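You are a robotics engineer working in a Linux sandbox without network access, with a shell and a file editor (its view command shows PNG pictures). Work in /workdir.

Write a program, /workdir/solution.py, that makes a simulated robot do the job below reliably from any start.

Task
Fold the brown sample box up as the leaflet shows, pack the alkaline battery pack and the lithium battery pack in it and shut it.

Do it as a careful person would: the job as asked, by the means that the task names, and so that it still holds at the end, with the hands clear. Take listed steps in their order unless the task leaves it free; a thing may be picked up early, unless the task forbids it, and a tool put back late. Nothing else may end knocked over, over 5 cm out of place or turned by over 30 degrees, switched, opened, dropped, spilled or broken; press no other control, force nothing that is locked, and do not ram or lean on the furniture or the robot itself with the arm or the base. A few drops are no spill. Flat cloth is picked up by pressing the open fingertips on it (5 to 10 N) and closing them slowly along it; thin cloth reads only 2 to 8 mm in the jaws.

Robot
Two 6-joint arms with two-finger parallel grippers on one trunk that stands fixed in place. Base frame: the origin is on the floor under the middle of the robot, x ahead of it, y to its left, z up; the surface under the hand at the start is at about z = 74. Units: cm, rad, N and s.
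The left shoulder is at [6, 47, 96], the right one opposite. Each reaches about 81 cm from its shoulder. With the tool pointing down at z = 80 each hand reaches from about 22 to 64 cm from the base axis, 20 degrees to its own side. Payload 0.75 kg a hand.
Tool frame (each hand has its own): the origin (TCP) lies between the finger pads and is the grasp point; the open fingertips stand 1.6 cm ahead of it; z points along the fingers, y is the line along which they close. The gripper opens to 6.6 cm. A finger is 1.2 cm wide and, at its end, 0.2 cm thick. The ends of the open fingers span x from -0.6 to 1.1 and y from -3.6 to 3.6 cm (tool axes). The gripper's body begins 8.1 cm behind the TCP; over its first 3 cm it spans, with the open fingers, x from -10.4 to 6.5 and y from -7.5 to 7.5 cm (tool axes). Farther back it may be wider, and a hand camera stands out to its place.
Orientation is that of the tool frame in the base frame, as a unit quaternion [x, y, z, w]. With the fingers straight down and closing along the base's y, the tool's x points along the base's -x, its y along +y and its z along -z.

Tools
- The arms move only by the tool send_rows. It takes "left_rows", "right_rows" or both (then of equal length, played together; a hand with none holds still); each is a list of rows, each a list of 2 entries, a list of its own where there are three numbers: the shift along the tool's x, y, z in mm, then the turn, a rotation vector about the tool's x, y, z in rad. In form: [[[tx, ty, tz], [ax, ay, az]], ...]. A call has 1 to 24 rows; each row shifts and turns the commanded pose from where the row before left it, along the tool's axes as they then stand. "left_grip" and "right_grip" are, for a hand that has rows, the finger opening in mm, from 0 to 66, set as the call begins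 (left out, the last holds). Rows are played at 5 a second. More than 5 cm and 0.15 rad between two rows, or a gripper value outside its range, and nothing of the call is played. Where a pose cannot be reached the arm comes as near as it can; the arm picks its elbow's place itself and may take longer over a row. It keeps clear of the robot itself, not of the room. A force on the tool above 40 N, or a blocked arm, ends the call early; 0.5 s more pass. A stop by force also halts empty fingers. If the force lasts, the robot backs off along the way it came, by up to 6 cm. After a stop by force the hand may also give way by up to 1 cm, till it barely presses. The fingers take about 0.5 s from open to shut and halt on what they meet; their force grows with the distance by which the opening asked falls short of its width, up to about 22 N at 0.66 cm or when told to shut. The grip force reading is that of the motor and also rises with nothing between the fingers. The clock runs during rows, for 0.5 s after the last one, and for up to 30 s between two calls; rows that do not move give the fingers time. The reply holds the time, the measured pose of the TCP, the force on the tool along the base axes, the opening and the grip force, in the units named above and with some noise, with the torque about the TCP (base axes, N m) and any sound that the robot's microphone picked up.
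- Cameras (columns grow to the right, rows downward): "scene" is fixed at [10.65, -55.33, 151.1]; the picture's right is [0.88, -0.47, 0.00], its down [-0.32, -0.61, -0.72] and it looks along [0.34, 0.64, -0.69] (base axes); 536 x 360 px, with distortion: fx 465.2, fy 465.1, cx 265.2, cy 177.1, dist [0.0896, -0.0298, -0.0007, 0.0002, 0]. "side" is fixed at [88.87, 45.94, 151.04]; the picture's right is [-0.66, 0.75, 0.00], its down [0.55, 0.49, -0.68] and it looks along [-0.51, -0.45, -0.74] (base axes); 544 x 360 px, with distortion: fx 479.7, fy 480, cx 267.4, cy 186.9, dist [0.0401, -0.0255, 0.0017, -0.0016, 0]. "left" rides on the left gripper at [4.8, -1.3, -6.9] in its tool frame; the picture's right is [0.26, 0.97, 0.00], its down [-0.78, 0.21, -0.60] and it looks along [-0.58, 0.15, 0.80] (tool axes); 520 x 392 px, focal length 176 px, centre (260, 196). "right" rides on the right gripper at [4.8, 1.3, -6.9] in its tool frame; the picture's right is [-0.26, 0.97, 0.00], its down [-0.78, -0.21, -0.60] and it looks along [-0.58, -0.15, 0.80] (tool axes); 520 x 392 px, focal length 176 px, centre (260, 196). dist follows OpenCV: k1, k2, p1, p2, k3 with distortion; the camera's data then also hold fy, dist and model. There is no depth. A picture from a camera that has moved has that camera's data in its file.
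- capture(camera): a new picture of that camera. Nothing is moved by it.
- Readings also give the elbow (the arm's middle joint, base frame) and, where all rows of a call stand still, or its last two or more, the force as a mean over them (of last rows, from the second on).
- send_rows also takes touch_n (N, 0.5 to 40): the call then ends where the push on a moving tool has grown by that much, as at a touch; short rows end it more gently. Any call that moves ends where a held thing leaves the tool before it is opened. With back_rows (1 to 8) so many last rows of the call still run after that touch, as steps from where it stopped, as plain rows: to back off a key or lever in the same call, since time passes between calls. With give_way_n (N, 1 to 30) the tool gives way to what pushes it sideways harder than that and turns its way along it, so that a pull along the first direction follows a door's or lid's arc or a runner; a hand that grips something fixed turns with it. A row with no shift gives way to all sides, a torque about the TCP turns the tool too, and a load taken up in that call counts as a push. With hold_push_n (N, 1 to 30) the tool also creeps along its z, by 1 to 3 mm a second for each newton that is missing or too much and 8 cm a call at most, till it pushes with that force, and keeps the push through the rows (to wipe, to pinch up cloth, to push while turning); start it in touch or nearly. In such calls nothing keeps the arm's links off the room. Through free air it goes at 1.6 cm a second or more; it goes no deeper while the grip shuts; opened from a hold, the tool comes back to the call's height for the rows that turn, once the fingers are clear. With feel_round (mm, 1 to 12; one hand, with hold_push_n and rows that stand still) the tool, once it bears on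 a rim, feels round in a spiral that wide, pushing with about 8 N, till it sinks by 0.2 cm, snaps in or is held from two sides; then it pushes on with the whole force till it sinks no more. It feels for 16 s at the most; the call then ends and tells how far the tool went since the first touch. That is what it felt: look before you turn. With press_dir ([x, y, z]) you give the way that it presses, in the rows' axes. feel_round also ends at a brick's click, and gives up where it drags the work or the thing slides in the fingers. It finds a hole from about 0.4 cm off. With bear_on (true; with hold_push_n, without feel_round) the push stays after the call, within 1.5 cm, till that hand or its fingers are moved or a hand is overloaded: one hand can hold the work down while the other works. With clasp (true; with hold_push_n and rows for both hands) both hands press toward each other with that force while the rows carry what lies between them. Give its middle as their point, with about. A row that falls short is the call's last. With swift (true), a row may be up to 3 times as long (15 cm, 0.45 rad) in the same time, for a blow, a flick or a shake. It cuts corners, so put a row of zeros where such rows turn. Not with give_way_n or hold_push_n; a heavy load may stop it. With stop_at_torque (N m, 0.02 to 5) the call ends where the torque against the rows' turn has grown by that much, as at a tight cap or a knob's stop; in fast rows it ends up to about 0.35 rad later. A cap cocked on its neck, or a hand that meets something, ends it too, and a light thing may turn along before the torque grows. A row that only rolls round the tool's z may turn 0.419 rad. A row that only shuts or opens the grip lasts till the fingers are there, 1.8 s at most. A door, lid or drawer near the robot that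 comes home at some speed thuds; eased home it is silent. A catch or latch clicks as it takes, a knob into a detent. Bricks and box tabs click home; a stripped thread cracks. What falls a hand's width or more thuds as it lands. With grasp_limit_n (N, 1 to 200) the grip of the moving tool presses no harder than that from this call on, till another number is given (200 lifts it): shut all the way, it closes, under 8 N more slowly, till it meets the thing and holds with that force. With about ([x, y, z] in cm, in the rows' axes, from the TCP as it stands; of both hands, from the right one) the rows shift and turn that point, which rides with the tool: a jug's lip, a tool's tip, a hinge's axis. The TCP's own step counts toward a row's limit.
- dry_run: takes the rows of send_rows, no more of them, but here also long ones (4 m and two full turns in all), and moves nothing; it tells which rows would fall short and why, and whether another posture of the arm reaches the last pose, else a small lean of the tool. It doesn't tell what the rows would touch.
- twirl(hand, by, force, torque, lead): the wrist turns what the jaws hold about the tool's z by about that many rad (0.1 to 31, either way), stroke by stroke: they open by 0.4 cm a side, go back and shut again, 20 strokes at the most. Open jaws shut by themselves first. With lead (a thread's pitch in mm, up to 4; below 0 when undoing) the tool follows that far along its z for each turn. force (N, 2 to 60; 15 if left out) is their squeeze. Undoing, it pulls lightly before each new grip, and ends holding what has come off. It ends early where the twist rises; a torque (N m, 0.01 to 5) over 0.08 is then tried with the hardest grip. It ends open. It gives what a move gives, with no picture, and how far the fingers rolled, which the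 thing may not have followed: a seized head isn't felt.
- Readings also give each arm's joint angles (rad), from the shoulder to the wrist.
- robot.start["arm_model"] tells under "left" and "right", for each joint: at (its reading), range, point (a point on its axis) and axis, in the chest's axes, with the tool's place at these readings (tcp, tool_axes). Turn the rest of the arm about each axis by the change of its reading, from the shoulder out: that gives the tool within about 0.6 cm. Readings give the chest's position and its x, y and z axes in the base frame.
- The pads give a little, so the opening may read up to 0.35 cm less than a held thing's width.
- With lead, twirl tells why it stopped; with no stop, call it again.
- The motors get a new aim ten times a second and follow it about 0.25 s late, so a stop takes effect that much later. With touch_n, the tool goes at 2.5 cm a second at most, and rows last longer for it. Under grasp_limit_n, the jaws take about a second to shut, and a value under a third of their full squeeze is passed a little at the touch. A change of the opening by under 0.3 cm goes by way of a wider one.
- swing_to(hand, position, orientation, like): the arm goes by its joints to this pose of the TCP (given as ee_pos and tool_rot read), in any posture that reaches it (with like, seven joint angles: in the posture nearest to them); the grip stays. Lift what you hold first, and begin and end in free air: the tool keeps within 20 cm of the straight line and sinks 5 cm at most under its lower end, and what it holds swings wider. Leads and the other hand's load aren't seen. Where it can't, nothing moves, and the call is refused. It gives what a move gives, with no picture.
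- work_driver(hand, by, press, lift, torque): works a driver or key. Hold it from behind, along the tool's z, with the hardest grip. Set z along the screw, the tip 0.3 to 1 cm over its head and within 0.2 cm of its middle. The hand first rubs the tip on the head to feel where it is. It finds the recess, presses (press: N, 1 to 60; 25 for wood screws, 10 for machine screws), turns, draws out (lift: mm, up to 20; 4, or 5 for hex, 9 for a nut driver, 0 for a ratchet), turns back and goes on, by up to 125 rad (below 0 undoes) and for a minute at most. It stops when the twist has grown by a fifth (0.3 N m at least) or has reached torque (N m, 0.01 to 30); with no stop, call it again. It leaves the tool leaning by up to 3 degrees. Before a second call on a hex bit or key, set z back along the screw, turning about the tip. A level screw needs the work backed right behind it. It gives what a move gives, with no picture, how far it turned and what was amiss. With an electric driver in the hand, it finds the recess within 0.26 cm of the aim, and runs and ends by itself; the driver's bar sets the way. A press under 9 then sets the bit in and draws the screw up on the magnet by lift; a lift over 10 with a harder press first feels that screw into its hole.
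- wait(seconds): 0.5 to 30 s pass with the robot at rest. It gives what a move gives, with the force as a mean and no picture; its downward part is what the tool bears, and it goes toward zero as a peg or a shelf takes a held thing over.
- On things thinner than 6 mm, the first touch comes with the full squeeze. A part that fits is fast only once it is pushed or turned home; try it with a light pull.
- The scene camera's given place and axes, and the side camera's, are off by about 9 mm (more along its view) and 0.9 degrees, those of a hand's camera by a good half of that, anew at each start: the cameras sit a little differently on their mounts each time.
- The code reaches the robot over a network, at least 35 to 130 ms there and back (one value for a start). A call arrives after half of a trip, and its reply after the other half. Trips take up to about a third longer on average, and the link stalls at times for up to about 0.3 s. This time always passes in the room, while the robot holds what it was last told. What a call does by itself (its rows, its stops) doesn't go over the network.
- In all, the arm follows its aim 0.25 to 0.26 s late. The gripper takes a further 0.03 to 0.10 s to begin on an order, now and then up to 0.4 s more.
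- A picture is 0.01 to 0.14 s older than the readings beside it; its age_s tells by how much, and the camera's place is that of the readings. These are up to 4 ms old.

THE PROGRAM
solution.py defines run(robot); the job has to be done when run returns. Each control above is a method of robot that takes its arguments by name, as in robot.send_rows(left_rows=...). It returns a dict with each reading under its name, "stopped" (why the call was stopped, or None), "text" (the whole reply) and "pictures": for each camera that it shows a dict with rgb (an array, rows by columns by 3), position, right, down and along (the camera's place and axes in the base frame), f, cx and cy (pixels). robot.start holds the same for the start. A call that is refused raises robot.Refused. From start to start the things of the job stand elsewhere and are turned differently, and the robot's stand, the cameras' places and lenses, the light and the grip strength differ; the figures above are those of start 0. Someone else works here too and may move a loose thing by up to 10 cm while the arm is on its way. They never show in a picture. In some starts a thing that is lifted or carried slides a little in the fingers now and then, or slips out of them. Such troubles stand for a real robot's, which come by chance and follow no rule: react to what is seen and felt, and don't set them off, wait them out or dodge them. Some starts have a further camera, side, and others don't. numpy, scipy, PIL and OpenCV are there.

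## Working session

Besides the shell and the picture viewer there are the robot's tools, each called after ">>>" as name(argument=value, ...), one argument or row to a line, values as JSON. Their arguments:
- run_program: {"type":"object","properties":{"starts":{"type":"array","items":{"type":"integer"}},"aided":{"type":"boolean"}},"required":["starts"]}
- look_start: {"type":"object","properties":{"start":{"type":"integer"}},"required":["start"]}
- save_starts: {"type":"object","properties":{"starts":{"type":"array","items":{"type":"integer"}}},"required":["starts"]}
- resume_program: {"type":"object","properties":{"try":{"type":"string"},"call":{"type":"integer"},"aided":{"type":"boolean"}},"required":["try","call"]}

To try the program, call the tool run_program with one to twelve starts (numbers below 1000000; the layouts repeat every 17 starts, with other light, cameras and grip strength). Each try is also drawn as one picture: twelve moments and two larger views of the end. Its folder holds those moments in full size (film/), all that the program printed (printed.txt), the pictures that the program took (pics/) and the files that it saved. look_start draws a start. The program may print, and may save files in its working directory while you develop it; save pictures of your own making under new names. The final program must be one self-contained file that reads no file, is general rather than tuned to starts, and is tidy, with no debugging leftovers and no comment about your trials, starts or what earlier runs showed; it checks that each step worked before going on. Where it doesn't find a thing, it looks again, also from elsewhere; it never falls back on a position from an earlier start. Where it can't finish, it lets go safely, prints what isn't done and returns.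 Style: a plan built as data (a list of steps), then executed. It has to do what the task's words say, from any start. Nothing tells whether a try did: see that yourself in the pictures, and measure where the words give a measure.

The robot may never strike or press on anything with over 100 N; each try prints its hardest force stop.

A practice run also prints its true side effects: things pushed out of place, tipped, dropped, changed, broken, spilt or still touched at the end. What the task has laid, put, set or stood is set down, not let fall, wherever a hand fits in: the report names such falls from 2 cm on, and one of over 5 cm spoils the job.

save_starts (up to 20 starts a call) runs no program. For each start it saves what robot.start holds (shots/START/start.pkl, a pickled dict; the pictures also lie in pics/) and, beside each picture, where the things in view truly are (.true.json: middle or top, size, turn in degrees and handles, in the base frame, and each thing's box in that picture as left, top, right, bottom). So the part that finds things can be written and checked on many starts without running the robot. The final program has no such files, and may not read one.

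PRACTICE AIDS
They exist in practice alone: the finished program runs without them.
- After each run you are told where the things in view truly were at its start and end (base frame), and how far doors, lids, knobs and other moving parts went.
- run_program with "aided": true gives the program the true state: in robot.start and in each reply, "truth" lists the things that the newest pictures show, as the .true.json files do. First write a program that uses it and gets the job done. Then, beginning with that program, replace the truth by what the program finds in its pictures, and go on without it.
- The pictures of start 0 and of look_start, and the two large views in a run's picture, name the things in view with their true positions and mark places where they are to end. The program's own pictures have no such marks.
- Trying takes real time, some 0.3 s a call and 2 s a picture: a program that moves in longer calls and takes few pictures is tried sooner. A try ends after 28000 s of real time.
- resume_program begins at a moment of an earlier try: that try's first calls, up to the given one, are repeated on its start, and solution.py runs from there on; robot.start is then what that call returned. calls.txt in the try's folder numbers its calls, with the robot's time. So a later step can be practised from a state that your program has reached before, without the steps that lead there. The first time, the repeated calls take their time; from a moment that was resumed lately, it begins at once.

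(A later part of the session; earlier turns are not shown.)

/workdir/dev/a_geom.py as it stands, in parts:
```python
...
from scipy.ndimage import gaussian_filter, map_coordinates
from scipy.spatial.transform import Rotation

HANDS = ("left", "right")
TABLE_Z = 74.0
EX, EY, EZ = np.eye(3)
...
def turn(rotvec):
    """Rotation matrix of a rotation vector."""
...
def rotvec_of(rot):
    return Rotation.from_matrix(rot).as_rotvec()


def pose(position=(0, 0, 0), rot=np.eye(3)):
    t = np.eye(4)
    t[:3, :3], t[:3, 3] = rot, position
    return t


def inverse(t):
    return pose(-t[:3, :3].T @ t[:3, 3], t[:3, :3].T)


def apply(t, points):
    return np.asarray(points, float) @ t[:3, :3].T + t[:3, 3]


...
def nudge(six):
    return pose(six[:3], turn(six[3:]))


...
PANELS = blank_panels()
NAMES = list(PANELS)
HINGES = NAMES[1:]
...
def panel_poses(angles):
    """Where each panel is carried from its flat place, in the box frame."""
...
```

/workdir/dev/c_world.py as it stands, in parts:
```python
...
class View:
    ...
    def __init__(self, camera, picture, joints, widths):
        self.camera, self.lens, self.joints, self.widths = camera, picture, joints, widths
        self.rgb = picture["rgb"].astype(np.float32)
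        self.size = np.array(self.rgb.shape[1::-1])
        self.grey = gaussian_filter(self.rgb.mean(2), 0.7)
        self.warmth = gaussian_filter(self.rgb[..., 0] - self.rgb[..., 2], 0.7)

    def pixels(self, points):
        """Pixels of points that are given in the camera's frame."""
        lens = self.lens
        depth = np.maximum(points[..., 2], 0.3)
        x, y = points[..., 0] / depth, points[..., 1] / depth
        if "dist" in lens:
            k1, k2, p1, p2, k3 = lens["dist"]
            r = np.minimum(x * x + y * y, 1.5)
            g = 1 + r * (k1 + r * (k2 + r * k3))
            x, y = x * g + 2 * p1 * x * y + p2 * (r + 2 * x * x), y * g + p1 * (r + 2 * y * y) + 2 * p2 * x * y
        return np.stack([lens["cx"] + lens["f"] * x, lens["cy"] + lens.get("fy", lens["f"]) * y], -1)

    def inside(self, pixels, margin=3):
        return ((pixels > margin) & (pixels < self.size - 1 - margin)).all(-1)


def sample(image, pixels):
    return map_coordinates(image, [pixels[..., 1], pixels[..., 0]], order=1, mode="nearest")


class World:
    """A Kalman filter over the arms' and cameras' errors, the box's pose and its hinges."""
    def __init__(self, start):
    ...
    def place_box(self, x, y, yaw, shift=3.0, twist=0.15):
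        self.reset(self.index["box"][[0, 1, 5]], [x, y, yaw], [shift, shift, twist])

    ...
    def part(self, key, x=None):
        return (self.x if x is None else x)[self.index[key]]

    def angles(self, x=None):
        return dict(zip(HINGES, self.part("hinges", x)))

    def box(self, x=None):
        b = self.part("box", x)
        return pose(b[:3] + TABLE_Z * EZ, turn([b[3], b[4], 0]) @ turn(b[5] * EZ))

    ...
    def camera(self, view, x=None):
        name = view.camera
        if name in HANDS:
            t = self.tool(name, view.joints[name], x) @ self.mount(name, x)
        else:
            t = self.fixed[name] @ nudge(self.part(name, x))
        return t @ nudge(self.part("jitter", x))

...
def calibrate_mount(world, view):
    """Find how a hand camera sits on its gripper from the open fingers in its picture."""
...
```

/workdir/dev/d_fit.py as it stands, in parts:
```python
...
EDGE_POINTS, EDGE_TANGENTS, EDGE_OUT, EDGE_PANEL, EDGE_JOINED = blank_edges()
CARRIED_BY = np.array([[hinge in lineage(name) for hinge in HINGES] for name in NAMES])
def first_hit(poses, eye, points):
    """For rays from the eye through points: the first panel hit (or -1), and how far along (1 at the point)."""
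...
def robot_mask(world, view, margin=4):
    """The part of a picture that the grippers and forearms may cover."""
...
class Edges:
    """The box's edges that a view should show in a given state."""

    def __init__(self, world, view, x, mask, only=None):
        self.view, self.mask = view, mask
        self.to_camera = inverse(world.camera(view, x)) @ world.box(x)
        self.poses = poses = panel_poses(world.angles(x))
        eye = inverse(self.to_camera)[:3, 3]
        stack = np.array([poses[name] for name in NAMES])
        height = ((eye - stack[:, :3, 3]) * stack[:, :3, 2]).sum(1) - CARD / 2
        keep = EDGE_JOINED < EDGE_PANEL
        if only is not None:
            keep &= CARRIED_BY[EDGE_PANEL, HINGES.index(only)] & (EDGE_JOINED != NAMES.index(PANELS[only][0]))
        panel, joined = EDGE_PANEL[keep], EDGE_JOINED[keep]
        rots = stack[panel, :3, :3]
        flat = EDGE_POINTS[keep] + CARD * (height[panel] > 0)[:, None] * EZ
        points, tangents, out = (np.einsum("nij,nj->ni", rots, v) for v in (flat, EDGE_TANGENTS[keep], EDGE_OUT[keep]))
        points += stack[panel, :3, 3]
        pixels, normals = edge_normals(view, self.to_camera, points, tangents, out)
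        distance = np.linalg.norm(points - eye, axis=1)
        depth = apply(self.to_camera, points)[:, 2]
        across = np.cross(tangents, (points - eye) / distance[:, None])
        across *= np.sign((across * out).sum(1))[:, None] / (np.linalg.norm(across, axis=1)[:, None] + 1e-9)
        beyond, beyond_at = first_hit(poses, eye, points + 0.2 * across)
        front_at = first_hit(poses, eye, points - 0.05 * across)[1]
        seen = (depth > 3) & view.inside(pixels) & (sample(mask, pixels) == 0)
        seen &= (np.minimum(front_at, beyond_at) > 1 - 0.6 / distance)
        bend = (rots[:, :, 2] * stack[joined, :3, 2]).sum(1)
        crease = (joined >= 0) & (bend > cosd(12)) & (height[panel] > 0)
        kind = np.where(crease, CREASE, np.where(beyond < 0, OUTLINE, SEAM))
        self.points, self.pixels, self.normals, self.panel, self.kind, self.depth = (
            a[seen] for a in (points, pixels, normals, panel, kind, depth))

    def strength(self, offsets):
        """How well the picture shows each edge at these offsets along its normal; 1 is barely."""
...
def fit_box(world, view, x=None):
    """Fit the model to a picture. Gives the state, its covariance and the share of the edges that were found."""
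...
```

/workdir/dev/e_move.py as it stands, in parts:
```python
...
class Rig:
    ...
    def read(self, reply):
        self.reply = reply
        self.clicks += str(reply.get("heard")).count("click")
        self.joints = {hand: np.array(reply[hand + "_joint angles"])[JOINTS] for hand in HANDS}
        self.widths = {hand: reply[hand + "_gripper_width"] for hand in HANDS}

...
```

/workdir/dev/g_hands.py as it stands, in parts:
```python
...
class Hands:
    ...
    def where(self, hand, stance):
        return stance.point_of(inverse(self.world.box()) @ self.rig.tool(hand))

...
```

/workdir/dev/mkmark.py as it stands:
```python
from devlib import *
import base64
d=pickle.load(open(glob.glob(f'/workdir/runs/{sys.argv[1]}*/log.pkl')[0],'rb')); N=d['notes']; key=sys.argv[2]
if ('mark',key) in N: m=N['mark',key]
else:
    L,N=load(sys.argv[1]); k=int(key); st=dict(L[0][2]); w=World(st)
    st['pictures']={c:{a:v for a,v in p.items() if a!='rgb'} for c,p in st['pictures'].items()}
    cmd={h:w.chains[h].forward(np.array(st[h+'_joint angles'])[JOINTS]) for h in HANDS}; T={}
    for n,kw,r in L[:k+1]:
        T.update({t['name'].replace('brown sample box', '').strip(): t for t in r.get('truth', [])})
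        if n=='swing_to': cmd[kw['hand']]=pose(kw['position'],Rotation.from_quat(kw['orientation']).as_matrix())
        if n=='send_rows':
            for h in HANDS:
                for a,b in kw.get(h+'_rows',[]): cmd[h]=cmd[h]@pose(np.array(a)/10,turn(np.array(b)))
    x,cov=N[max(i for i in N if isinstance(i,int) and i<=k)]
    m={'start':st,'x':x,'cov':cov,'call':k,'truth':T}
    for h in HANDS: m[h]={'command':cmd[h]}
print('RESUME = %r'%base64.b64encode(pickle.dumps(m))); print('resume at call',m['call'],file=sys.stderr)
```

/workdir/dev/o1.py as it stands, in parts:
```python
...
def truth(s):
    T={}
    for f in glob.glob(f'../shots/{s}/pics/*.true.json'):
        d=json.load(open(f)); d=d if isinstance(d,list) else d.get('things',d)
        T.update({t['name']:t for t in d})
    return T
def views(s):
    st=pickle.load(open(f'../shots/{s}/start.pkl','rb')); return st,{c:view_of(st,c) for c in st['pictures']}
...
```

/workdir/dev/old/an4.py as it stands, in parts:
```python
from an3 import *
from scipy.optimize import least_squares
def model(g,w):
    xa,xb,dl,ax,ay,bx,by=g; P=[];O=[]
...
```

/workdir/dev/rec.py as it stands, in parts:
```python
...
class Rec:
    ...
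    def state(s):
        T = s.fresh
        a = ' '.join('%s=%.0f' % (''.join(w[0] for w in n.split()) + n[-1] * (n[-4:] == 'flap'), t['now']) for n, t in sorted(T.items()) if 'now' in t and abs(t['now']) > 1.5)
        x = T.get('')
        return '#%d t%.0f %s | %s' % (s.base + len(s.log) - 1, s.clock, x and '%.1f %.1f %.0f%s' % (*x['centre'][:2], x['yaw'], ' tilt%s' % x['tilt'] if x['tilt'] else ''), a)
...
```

View /workdir/v/a.png

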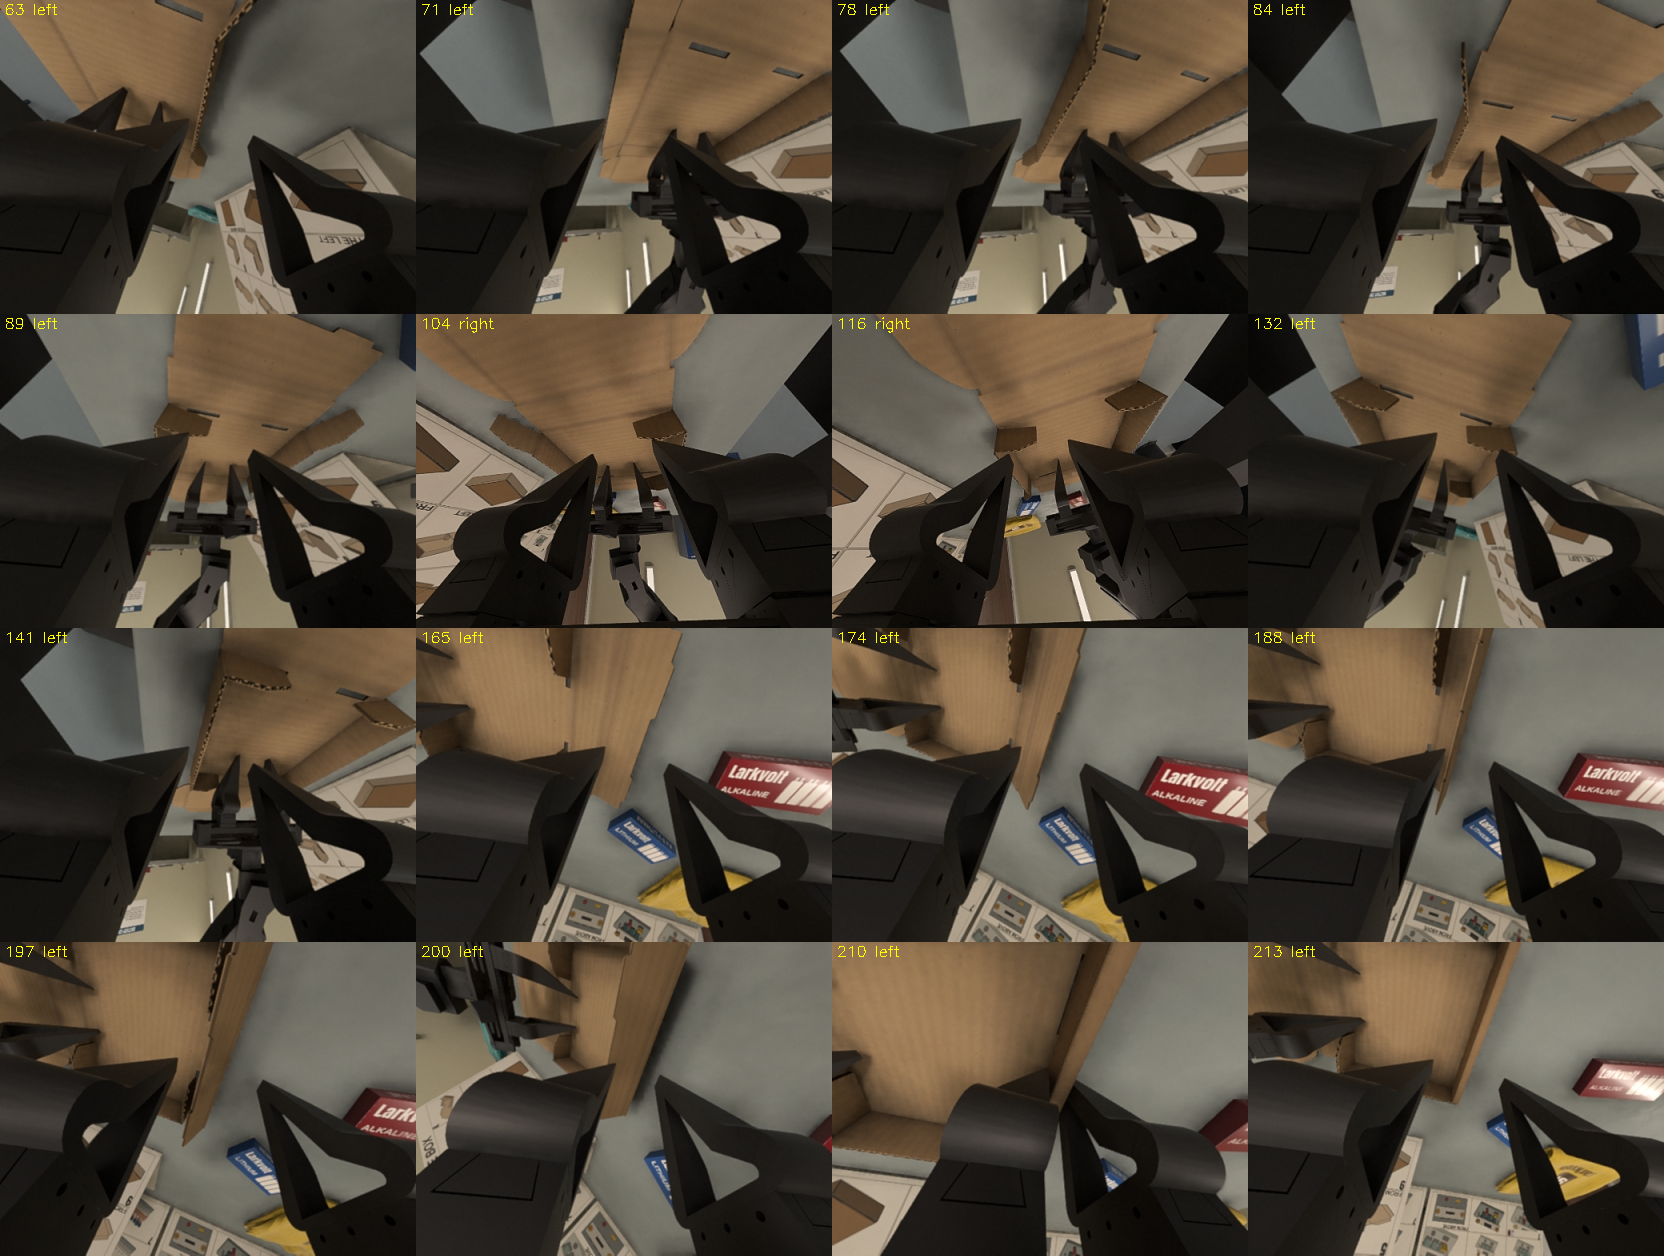

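```bash
cd /workdir/dev; cat > o2.py <<'E'
from o1 import *
rows={k:[] for k in('table','card','red','blue')}
for s in range(17):
    st,V=views(s); w=World(st); T=truth(s); b=T['brown sample box']; B=pose([*b['centre'][:2],74],turn(np.radians(b['yaw'])*EZ))
    for c,v in V.items():
        m=robot_mask(w,v); C=inverse(w.camera(v)); lg=np.log(gaussian_filter(v.rgb,(.7,.7,0))+6); A=lg[...,0]-lg[...,1]; Bb=lg[...,1]-lg[...,2]
        def get(P):
            pc=apply(C,P); px=v.pixels(pc); ok=v.inside(px)&(pc[:,2]>3)&(np.abs(pc[:,0]/pc[:,2])<(1.5 if c in HANDS else .8))&(sample(m,px)==0)
            return np.c_[sample(A,px),sample(Bb,px),sample(v.grey,px)][ok]
        g=lambda xs,ys,z:np.array([(x,y,z) for x in xs for y in ys])
        for k,P in (('card',apply(B,g(range(-6,7),range(-10,22),0))),('table',g(range(28,45),range(-52,-44),74)),('table',g(range(28,36),range(38,46),74))):
            d=get(P)
            if len(d)>30: rows[k].append(np.median(d,0))
        for k,n in (('red','alkaline'),('blue','lithium')):
            t=T.get(n+' battery pack')
            if t:
                d=get(apply(pose(t['centre'],turn(np.radians(t['yaw'])*EZ)),g(np.arange(-5,5.1,.5),np.arange(-2,2.1,.5),.9)))
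                if len(d)>100: e=d[:,0]-1.5*np.maximum(d[:,1],0) if k=='red' else -d[:,1]; rows[k].append([*d[np.argsort(e)[int(.7*len(e))]]])
for k,r in rows.items(): print(k,len(r)); print(np.percentile(r,[0,5,25,50,75,95,100],axis=0).T)
E
python3 o2.py; python3 - <<'E'
import cv2,glob,numpy as np
ims=[]
for s in (0,1,4,5,8,14,15,16):
  for c in ('left','right'):
    im=cv2.imread(glob.glob(f'/workdir/shots/{s}/pics/*{c}.png')[0]); im=cv2.resize(im,(390,294),interpolation=cv2.INTER_AREA); cv2.putText(im,str(s)+c,(4,16),0,.6,(0,255,255),2); ims.append(im)
cv2.imwrite('/workdir/v/a.png',np.vstack([np.hstack(ims[i:i+4]) for i in range(0,16,4)]))
E
```

```text
table 83
[[ -0.09  -0.06  -0.04  -0.02   0.02   0.07   0.2 ]
 [ -0.01   0.     0.04   0.07   0.1    0.17   0.33]
 [ 66.1   89.51 106.33 117.28 126.11 136.18 143.43]]
card 66
[[  0.13   0.16   0.18   0.2    0.23   0.26   0.28]
 [  0.25   0.27   0.3    0.33   0.35   0.38   0.43]
 [ 97.22 102.1  108.79 113.84 125.73 141.2  162.68]]
red 50
[[ -0.01   0.11   0.34   0.5    0.69   0.9    1.16]
 [ -0.08  -0.05   0.     0.04   0.05   0.11   0.16]
 [ 30.37  52.66  81.31  95.68 115.26 168.94 228.18]]
blue 42
[[ -0.42  -0.36  -0.27  -0.17  -0.09   0.01   0.03]
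 [ -0.41  -0.38  -0.3   -0.2   -0.13   0.04   0.08]
 [ 40.13  60.52  84.28  98.44 112.78 139.78 159.98]]
```

View /workdir/v/a.png

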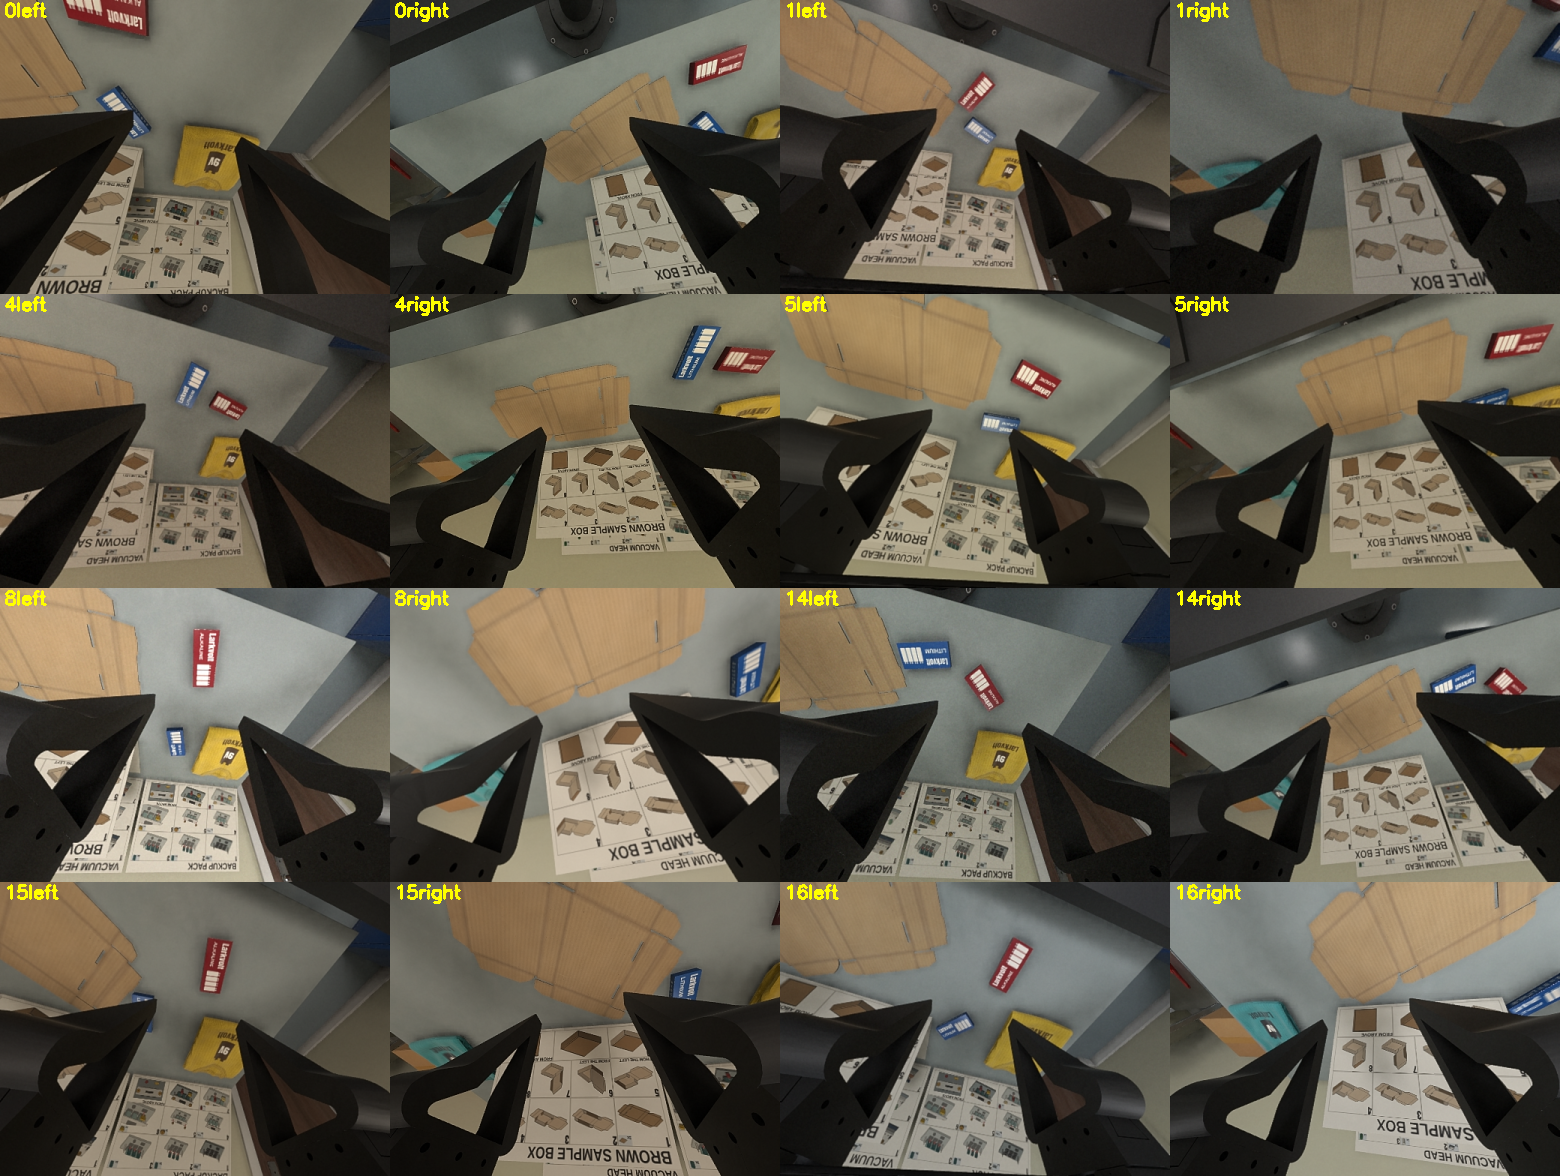

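```bash
cd /workdir/dev; python3 - <<'E'
s=open('c_world.py').read()
s=s.replace('''        self.warmth = gaussian_filter(self.rgb[..., 0] - self.rgb[..., 2], 0.7)
''','''        self.warmth = gaussian_filter(self.rgb[..., 0] - self.rgb[..., 2], 0.7)
        tint = -np.diff(np.log(gaussian_filter(self.rgb, (0.7, 0.7, 0)) + 6))
        plain = (np.abs(tint - [0, 0.08]) < [0.1, 0.14]).all(2) & (self.grey > 55)
        self.tint = tint - (np.median(tint[plain], 0) if plain.sum() > 2000 else [0, 0.08])

    def coloured(self, colour):
        """The pixels of a colour, told by red over green and green over blue against the grey table."""
        a, b = self.tint[..., 0], self.tint[..., 1]
        if colour == "brown":
            return (a + b > 0.27) & (a > 0.1) & (a < 0.55) & (b > 0.1) & (b < 0.65)
        return a - 1.5 * np.maximum(b, 0) > 0.2 if colour == "red" else (b < -0.17) & (a < 0.03)
''')
s=s.replace('''    def inside(self, pixels, margin=3):''','''    def rays(self, pixels):
        centre, focal = [self.lens["cx"], self.lens["cy"]], self.lens["f"]
        rays = np.c_[(pixels - centre) / focal, np.ones(len(pixels))]
        rays[:, :2] += (pixels - self.pixels(rays)) / focal
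        return rays

    def inside(self, pixels, margin=3):''')
open('c_world.py','w').write(s)
s=open('d_fit.py').read()
s=s.replace("def __init__(self, world, view, x, mask, only=None):","def __init__(self, world, view, x, mask):")
s=s.replace('''        if only is not None:
            keep &= CARRIED_BY[EDGE_PANEL, HINGES.index(only)] & (EDGE_JOINED != NAMES.index(PANELS[only][0]))
''','')
s=s.rstrip('\n')+'''


def agreement(world, view, x):
    """How much speaks for a state: card where the picture is brown, and edges where it has them."""
    mask = robot_mask(world, view)
    edges = Edges(world, view, x, mask)
    back = inverse(edges.to_camera)
    pixels = np.stack(np.meshgrid(*[np.arange(2, size, 4) for size in view.size]), -1).reshape(-1, 2)
    pixels = pixels[(sample(mask, pixels) == 0) & (sample(view.grey, pixels) > 25)]
    on_card = first_hit(edges.poses, back[:3, 3], apply(back, view.rays(pixels)))[0] >= 0
    brown = sample(view.coloured("brown").astype(np.uint8), pixels[on_card]) > 0
    area = (4 * np.linalg.norm(back[:3, 3]) / view.lens["f"]) ** 2 * np.where(brown, 1, -1).sum()
    found = edges.strength(np.arange(-1.5, 1.6, 0.5)).max(1, initial=0) > 1
    return area + (np.array([0.3, 0.08, 0.25])[edges.kind] * np.where(found, 1, -1)).sum()


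def weigh(world, views, suppose):
    """Fit the views after suppose() has changed the state. Gives the agreement, the best share found and the state."""
    kept = world.x.copy(), world.cov.copy()
    suppose()
    total, best = 0.0, 0.0
    for view in views:
        x, cov, share = fit_box(world, view)
        total, best = total + agreement(world, view, x), max(best, share)
        if share > 0.4:
            world.x, world.cov = x, cov
    state, (world.x, world.cov) = (world.x, world.cov), kept
    return total, best, state


# ---------------------------------------------------------------- searching the table

CELL = 0.5
MAP = np.stack(np.meshgrid(np.arange(5, 80, CELL), np.arange(-70, 70, CELL), indexing="ij"), -1)
PACK = np.array([10.8, 5.0, 1.9])
PACK_CORNERS = np.array([(x, y, z) for z in (1, -1) for x, y in ((1, 1), (1, -1), (-1, -1), (-1, 1))]) * PACK / 2


def from_above(world, view, colour, height):
    """A map of a level plane: 1 where the view shows the colour, -1 where it shows another, 0 where it is blind."""
    points = apply(inverse(world.camera(view)), np.dstack([MAP, np.full(MAP.shape[:2], TABLE_Z + height)]))
    pixels = view.pixels(points)
    seen = view.inside(pixels) & (points[..., 2] > 3) & (sample(robot_mask(world, view), pixels) == 0)
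    found = (sample(view.coloured(colour).astype(np.float32), pixels) > 0.5).astype(np.uint8)
    found = cv2.morphologyEx(found, cv2.MORPH_CLOSE, np.ones((5, 5)))
    return seen * (2 * found.astype(np.float32) - 1)


def matches(evidence, outlines, rim):
    """For each place on the map, the area that speaks for these outlines there and for a rim of another colour."""
    half = int((max(np.abs(outline).max() for outline in outlines) + rim) / CELL) + 2
    shape = np.zeros((2 * half + 1,) * 2, np.uint8)
    for outline in outlines:
        cv2.fillPoly(shape, [np.round(8 * (outline[:, 1::-1] / CELL + half)).astype(np.int32)], 1, shift=3)
    shape = 2 * shape.astype(np.float32) - cv2.dilate(shape, np.ones((2 * int(rim / CELL) + 1,) * 2))
    return CELL ** 2 * cv2.filter2D(evidence, -1, shape, borderType=cv2.BORDER_CONSTANT)


def peak(scores, yaws):
    k, i, j = np.unravel_index(scores.argmax(), scores.shape)
    return (*MAP[i, j], yaws[k])


def find_box(world, views, yaws):
    """Search the views for the box in its present shape, at these turns. Tells whether it was found beyond doubt."""
    poses, centre = panel_poses(world.angles()), world.box()[:3, 3]
    panels = [apply(poses[name], np.c_[PANELS[name][3], np.zeros(len(PANELS[name][3]))]) for name in NAMES]
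    scores = np.zeros((len(yaws), *MAP.shape[:2]), np.float32)
    for view in views:
        evidence, eye = from_above(world, view, "brown", 0), world.camera(view)[:3, 3] - centre
        for score, yaw in zip(scores, yaws):
            turned = [panel @ turn(yaw * EZ).T for panel in panels]
            score += matches(evidence, [eye + (p - eye) / np.maximum(1 - p[:, 2:] / eye[2], 0.4) for p in turned], 2.5)
    first = peak(scores, yaws)
    reverse = np.cos(yaws - first[2]) < 0
    places = [first] + ([peak(scores[reverse], yaws[reverse])] if reverse.any() else [])
    results = [weigh(world, views, lambda place=place: world.place_box(*place, 1.5, 0.06)) for place in places]
    results.sort(key=lambda result: -result[0])
    if results[0][1] < 0.6 or results[0][0] < 100 + max([0] + [result[0] for result in results[1:]]):
        return False
    world.x, world.cov = results[0][2]
    return True


def find_pack(world, views, colour):
    """The pose of a pack that lies flat, from the view that shows it best, or None."""
    yaws, best, place = np.radians(np.arange(0, 180, 6)), 25.0, None
    within = (np.abs(MAP - [44, 5]) < [25, 52]).all(2)
    for view in views:
        evidence = from_above(world, view, colour, PACK[2] - 0.3)
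        evidence = np.maximum(evidence, 0.2 * evidence)
        scores = np.array([matches(evidence, [PACK_CORNERS[:4] @ turn(yaw * EZ).T], 2.0) * within for yaw in yaws])
        if scores.max() > best:
            best, (x, y, yaw) = scores.max(), peak(scores, yaws)
            place = pose((x, y, TABLE_Z + PACK[2] / 2), turn(yaw * EZ))
    return place


def fit_pack(world, view, colour, place, spreads):
    """Fit a pack's pose to its outline; spreads tell how far it may be off along and about its axes. None if unseen."""
    to_camera, spreads = inverse(world.camera(view)), np.array(spreads)

    def outline(shift):
        pixels = view.pixels(apply(to_camera @ place @ nudge(shift * spreads), PACK_CORNERS))
        return pixels[cv2.convexHull(pixels.astype(np.float32), returnPoints=False)[:, 0]]

    def beyond(shift, points):
        corners = outline(shift)
        normals = (np.roll(corners, -1, 0) - corners)[:, ::-1] * [1, -1]
        return (((points[:, None] - corners) * normals).sum(2) / (np.linalg.norm(normals, axis=1) + 1e-9)).max(1)

    blob = cv2.morphologyEx(view.coloured(colour).astype(np.uint8), cv2.MORPH_OPEN, np.ones((2, 2)), anchor=(0, 0))
    points = np.argwhere(blob)[:, ::-1]
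    points = points[beyond(np.zeros(6), points) < 1.8 * view.lens["f"] / apply(to_camera, place[:3, 3])[2]]
    if len(points) < 150:
        return None
    rim = np.zeros_like(blob)
    cv2.polylines(rim, [cv2.convexHull(points.astype(np.int32))], True, 1)
    points = np.argwhere(rim & cv2.dilate(blob, np.ones((3, 3))) & (robot_mask(world, view, 2) == 0))[:, ::-1]
    points, shift = points[view.inside(points)], np.zeros(6)
    for scale in (6, 2, 1) if len(points) > 60 else ():
        shift = least_squares(lambda shift: np.r_[0.3 * beyond(shift, points), shift], shift, loss="cauchy", f_scale=0.3 * scale).x
    if (np.abs(beyond(shift, points)) < 2.5).sum() < max(60, 0.6 * len(points)):
        return None
    return place @ nudge(shift * spreads)

'''
s=s.replace("cv2.morphologyEx(view.coloured(colour).astype(np.uint8), cv2.MORPH_OPEN, np.ones((2, 2)), anchor=(0, 0))","cv2.medianBlur(view.coloured(colour).astype(np.uint8), 3)")
open('d_fit.py','w').write(s)
s=open('a_geom.py').read()
s=s.replace("from scipy.spatial","from scipy.optimize import least_squares\nfrom scipy.spatial")
open('a_geom.py','w').write(s)
E
cat > o3.py <<'E'
from o1 import *
import time, devlib
W0=devlib.weigh
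def spy(w,vs,f):
    r=W0(w,vs,f); print('   %.0f %.2f'%r[:2],end=''); return r
devlib.weigh=spy
for s in map(int,sys.argv[1].split(',')) if len(sys.argv)>1 else range(17):
    st,V=views(s); w=World(st); T=truth(s); t0=time.time(); print(s,end='')
    m=[calibrate_mount(w,V[h]) for h in HANDS]
    vs=sorted(V.values(),key=lambda v:v.camera in HANDS)
    ok=find_box(w,vs,np.radians(np.arange(0,360,4.))); b=T['brown sample box']; B=w.part('box')
    print(' ',m,ok,B[:2]-b['centre'][:2],'%.1f'%((np.degrees(B[5])-b['yaw']+180)%360-180),'%.1fs'%(time.time()-t0),end=' ')
    for c,n in (('red','alkaline'),('blue','lithium')):
        p=find_pack(w,vs,c); t=T[n+' battery pack']
        print(c,None if p is None else (p[:2,3]-t['centre'][:2],round((np.degrees(rotvec_of(p[:3,:3])[2])-t['yaw']+90)%180-90)),end=' ')
    print()
E
python3 o3.py
```

```text
0   3226 0.98   3145 0.34  [True, True] False [-48.7   0.5] 163.0 7.7s red (array([ 1.3, -3.9]), 5) blue (array([-0.3, -0.2]), -7) 
1   4500 0.99   4245 0.34  [True, True] True [0.05 0.28] 0.3 7.1s red (array([-0.2,  0.2]), -3) blue (array([-0.1,  0.1]), 0) 
2   4108 0.97   4027 0.34  [True, True] False [-42.9  11.7] -178.0 8.1s red (array([-0.4, -0.8]), 5) blue (array([-2. ,  0.7]), 8) 
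3   4060 0.95   3783 0.34  [True, True] True [0.93 0.15] 0.2 8.2s red (array([1. , 0.1]), 4) blue (array([ 0.7, -0.1]), 4) 
4   3096 0.98   2652 0.50  [True, True] True [-0.07  0.49] 0.8 7.0s red (array([-0.2,  0.8]), 3) blue (array([-0.7,  0.5]), 2) 
5   4610 0.99   3594 0.41  [True, True] True [1.94 0.31] 1.9 8.0s red (array([0.6, 0.1]), -4) blue (array([0.8, 0.3]), 6) 
6   3240 1.00   2965 0.52  [True, True] True [ 0.9  -0.24] 0.2 7.4s red (array([-0.4, -2. ]), 14) blue (array([ 0.8, -0.2]), 2) 
7   4063 0.99   3423 0.55  [True, True] True [ 0.12 -0.43] 0.2 7.5s red (array([ 0.5, -1. ]), 0) blue (array([-0.3, -0.3]), 0) 
8   4212 0.99   4666 0.47  [True, True] False [-40.2  19.1] 177.0 7.9s red (array([-0.1, -2.8]), 0) blue (array([-1.9, -0.6]), -3) 
9   2209 0.97   1816 0.51  [True, True] True [-0.14 -0.39] 0.6 7.4s red (array([0., 0.]), -8) blue (array([-0.3, -0.2]), 6) 
10   2049 0.96   1716 0.51  [True, True] True [ 0.77 -0.3 ] -0.2 7.2s red (array([ 0.8, -0.7]), -3) blue (array([ 0.7, -0.1]), 8) 
11   4222 0.98   3481 0.35  [True, True] True [ 0.17 -0.6 ] -0.8 8.8s red (array([-0.1, -0.5]), 2) blue (array([ 0.2, -0.8]), -1) 
12   4044 0.97   3492 0.35  [True, True] True [ 0.3  -0.41] 0.0 9.4s red (array([ 0.1, -0.6]), 0) blue (array([-0.5,  0. ]), 2) 
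13   3506 0.98   3659 0.41  [True, True] False [-46.1  11.6] 177.0 9.3s red (array([-0.4,  0.6]), 8) blue (array([ 0.8, -3.9]), -7) 
14   3962 0.95   4173 0.41  [True, True] False [-43.9   6.1] 163.0 8.7s red (array([0.6, 0.8]), 6) blue (array([1.3, 0.7]), 5) 
15   3988 0.99   3552 0.58  [True, True] True [-0.03 -0.27] -0.4 8.3s red (array([ 0. , -0.7]), 3) blue (array([-0.3, -1. ]), 7) 
16   4174 0.96   4457 0.35  [True, True] False [-29.9  16.1] 156.0 7.0s red (array([-1.2, -1.3]), -4) blue (array([-0.9, -1.4]), 8) 
```

```bash
cd /workdir/dev; ls -la; wc -l *.py; cat build.sh
```

```text
total 208
drwxr-xr-x 3 agent agent  4096 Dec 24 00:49 .
drwxr-xr-x 9 agent agent  4096 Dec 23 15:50 ..
-rw-r--r-- 1 agent agent  4484 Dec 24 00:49 a_geom.py
-rw-r--r-- 1 agent agent   525 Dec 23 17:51 an8.py
-rw-r--r-- 1 agent agent   724 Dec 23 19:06 an9.py
-rw-r--r-- 1 agent agent  2408 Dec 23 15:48 b_arm.py
-rwxr-xr-x 1 agent agent   266 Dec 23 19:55 build.sh
-rw-r--r-- 1 agent agent  9227 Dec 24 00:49 c_world.py
-rw-r--r-- 1 agent agent  1676 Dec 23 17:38 clear.py
-rw-r--r-- 1 agent agent 16826 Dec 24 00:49 d_fit.py
-rw-r--r-- 1 agent agent  1668 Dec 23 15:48 devlib.py
-rw-r--r-- 1 agent agent  8354 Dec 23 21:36 e_move.py
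-rw-r--r-- 1 agent agent  8683 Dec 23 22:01 g_hands.py
-rw-r--r-- 1 agent agent 19489 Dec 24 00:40 h_steps.py
-rwxr-xr-x 1 agent agent   141 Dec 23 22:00 l2.sh
-rwxr-xr-x 1 agent agent   192 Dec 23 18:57 lg.sh
-rw-r--r-- 1 agent agent   663 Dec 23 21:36 m1.py
-rw-r--r-- 1 agent agent  1112 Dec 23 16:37 mkmark.py
-rw-r--r-- 1 agent agent  3569 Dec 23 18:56 mock.py
-rw-r--r-- 1 agent agent   939 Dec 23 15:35 mont.py
-rw-r--r-- 1 agent agent  1392 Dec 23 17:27 o1.py
-rw-r--r-- 1 agent agent  1412 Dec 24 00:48 o2.py
-rw-r--r-- 1 agent agent   883 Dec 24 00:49 o3.py
drwxr-xr-x 2 agent agent  4096 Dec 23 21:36 old
-rw-r--r-- 1 agent agent  2314 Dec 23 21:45 rec.py
-rw-r--r-- 1 agent agent   820 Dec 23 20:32 t1.py
-rw-r--r-- 1 agent agent   298 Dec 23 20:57 t2.py
-rw-r--r-- 1 agent agent   284 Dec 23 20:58 t3.py
-rw-r--r-- 1 agent agent   894 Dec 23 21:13 t4.py
-rw-r--r-- 1 agent agent   978 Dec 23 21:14 t5.py
-rw-r--r-- 1 agent agent   388 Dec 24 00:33 t6.py
-rw-r--r-- 1 agent agent  1331 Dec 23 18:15 x10.py
-rw-r--r-- 1 agent agent  2561 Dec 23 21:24 x11.py
-rw-r--r-- 1 agent agent  2057 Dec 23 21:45 x12.py
-rw-r--r-- 1 agent agent   627 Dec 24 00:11 x8.py
-rw-r--r-- 1 agent agent  4548 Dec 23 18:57 xlib.py
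   147 a_geom.py
    10 an8.py
    10 an9.py
    53 b_arm.py
   189 c_world.py
    25 clear.py
   312 d_fit.py
    27 devlib.py
   166 e_move.py
   172 g_hands.py
   367 h_steps.py
    12 m1.py
    18 mkmark.py
    59 mock.py
    13 mont.py
    25 o1.py
    19 o2.py
    16 o3.py
    40 rec.py
    15 t1.py
     5 t2.py
     8 t3.py
    20 t4.py
    17 t5.py
     5 t6.py
    21 x10.py
    38 x11.py
    22 x12.py
     6 x8.py
    73 xlib.py
  1910 total
#!/bin/bash
# usage: [R="run mark"] build.sh files...
cd /workdir/dev; cat [a-z]_*.py rec.py "$@" > ../solution.py
if [ -n "$R" ]; then python3 mkmark.py $R >> ../solution.py; fi
echo "STOP = ${STOP:-99}" >> ../solution.py
python3 -m py_compile ../solution.py; date
```

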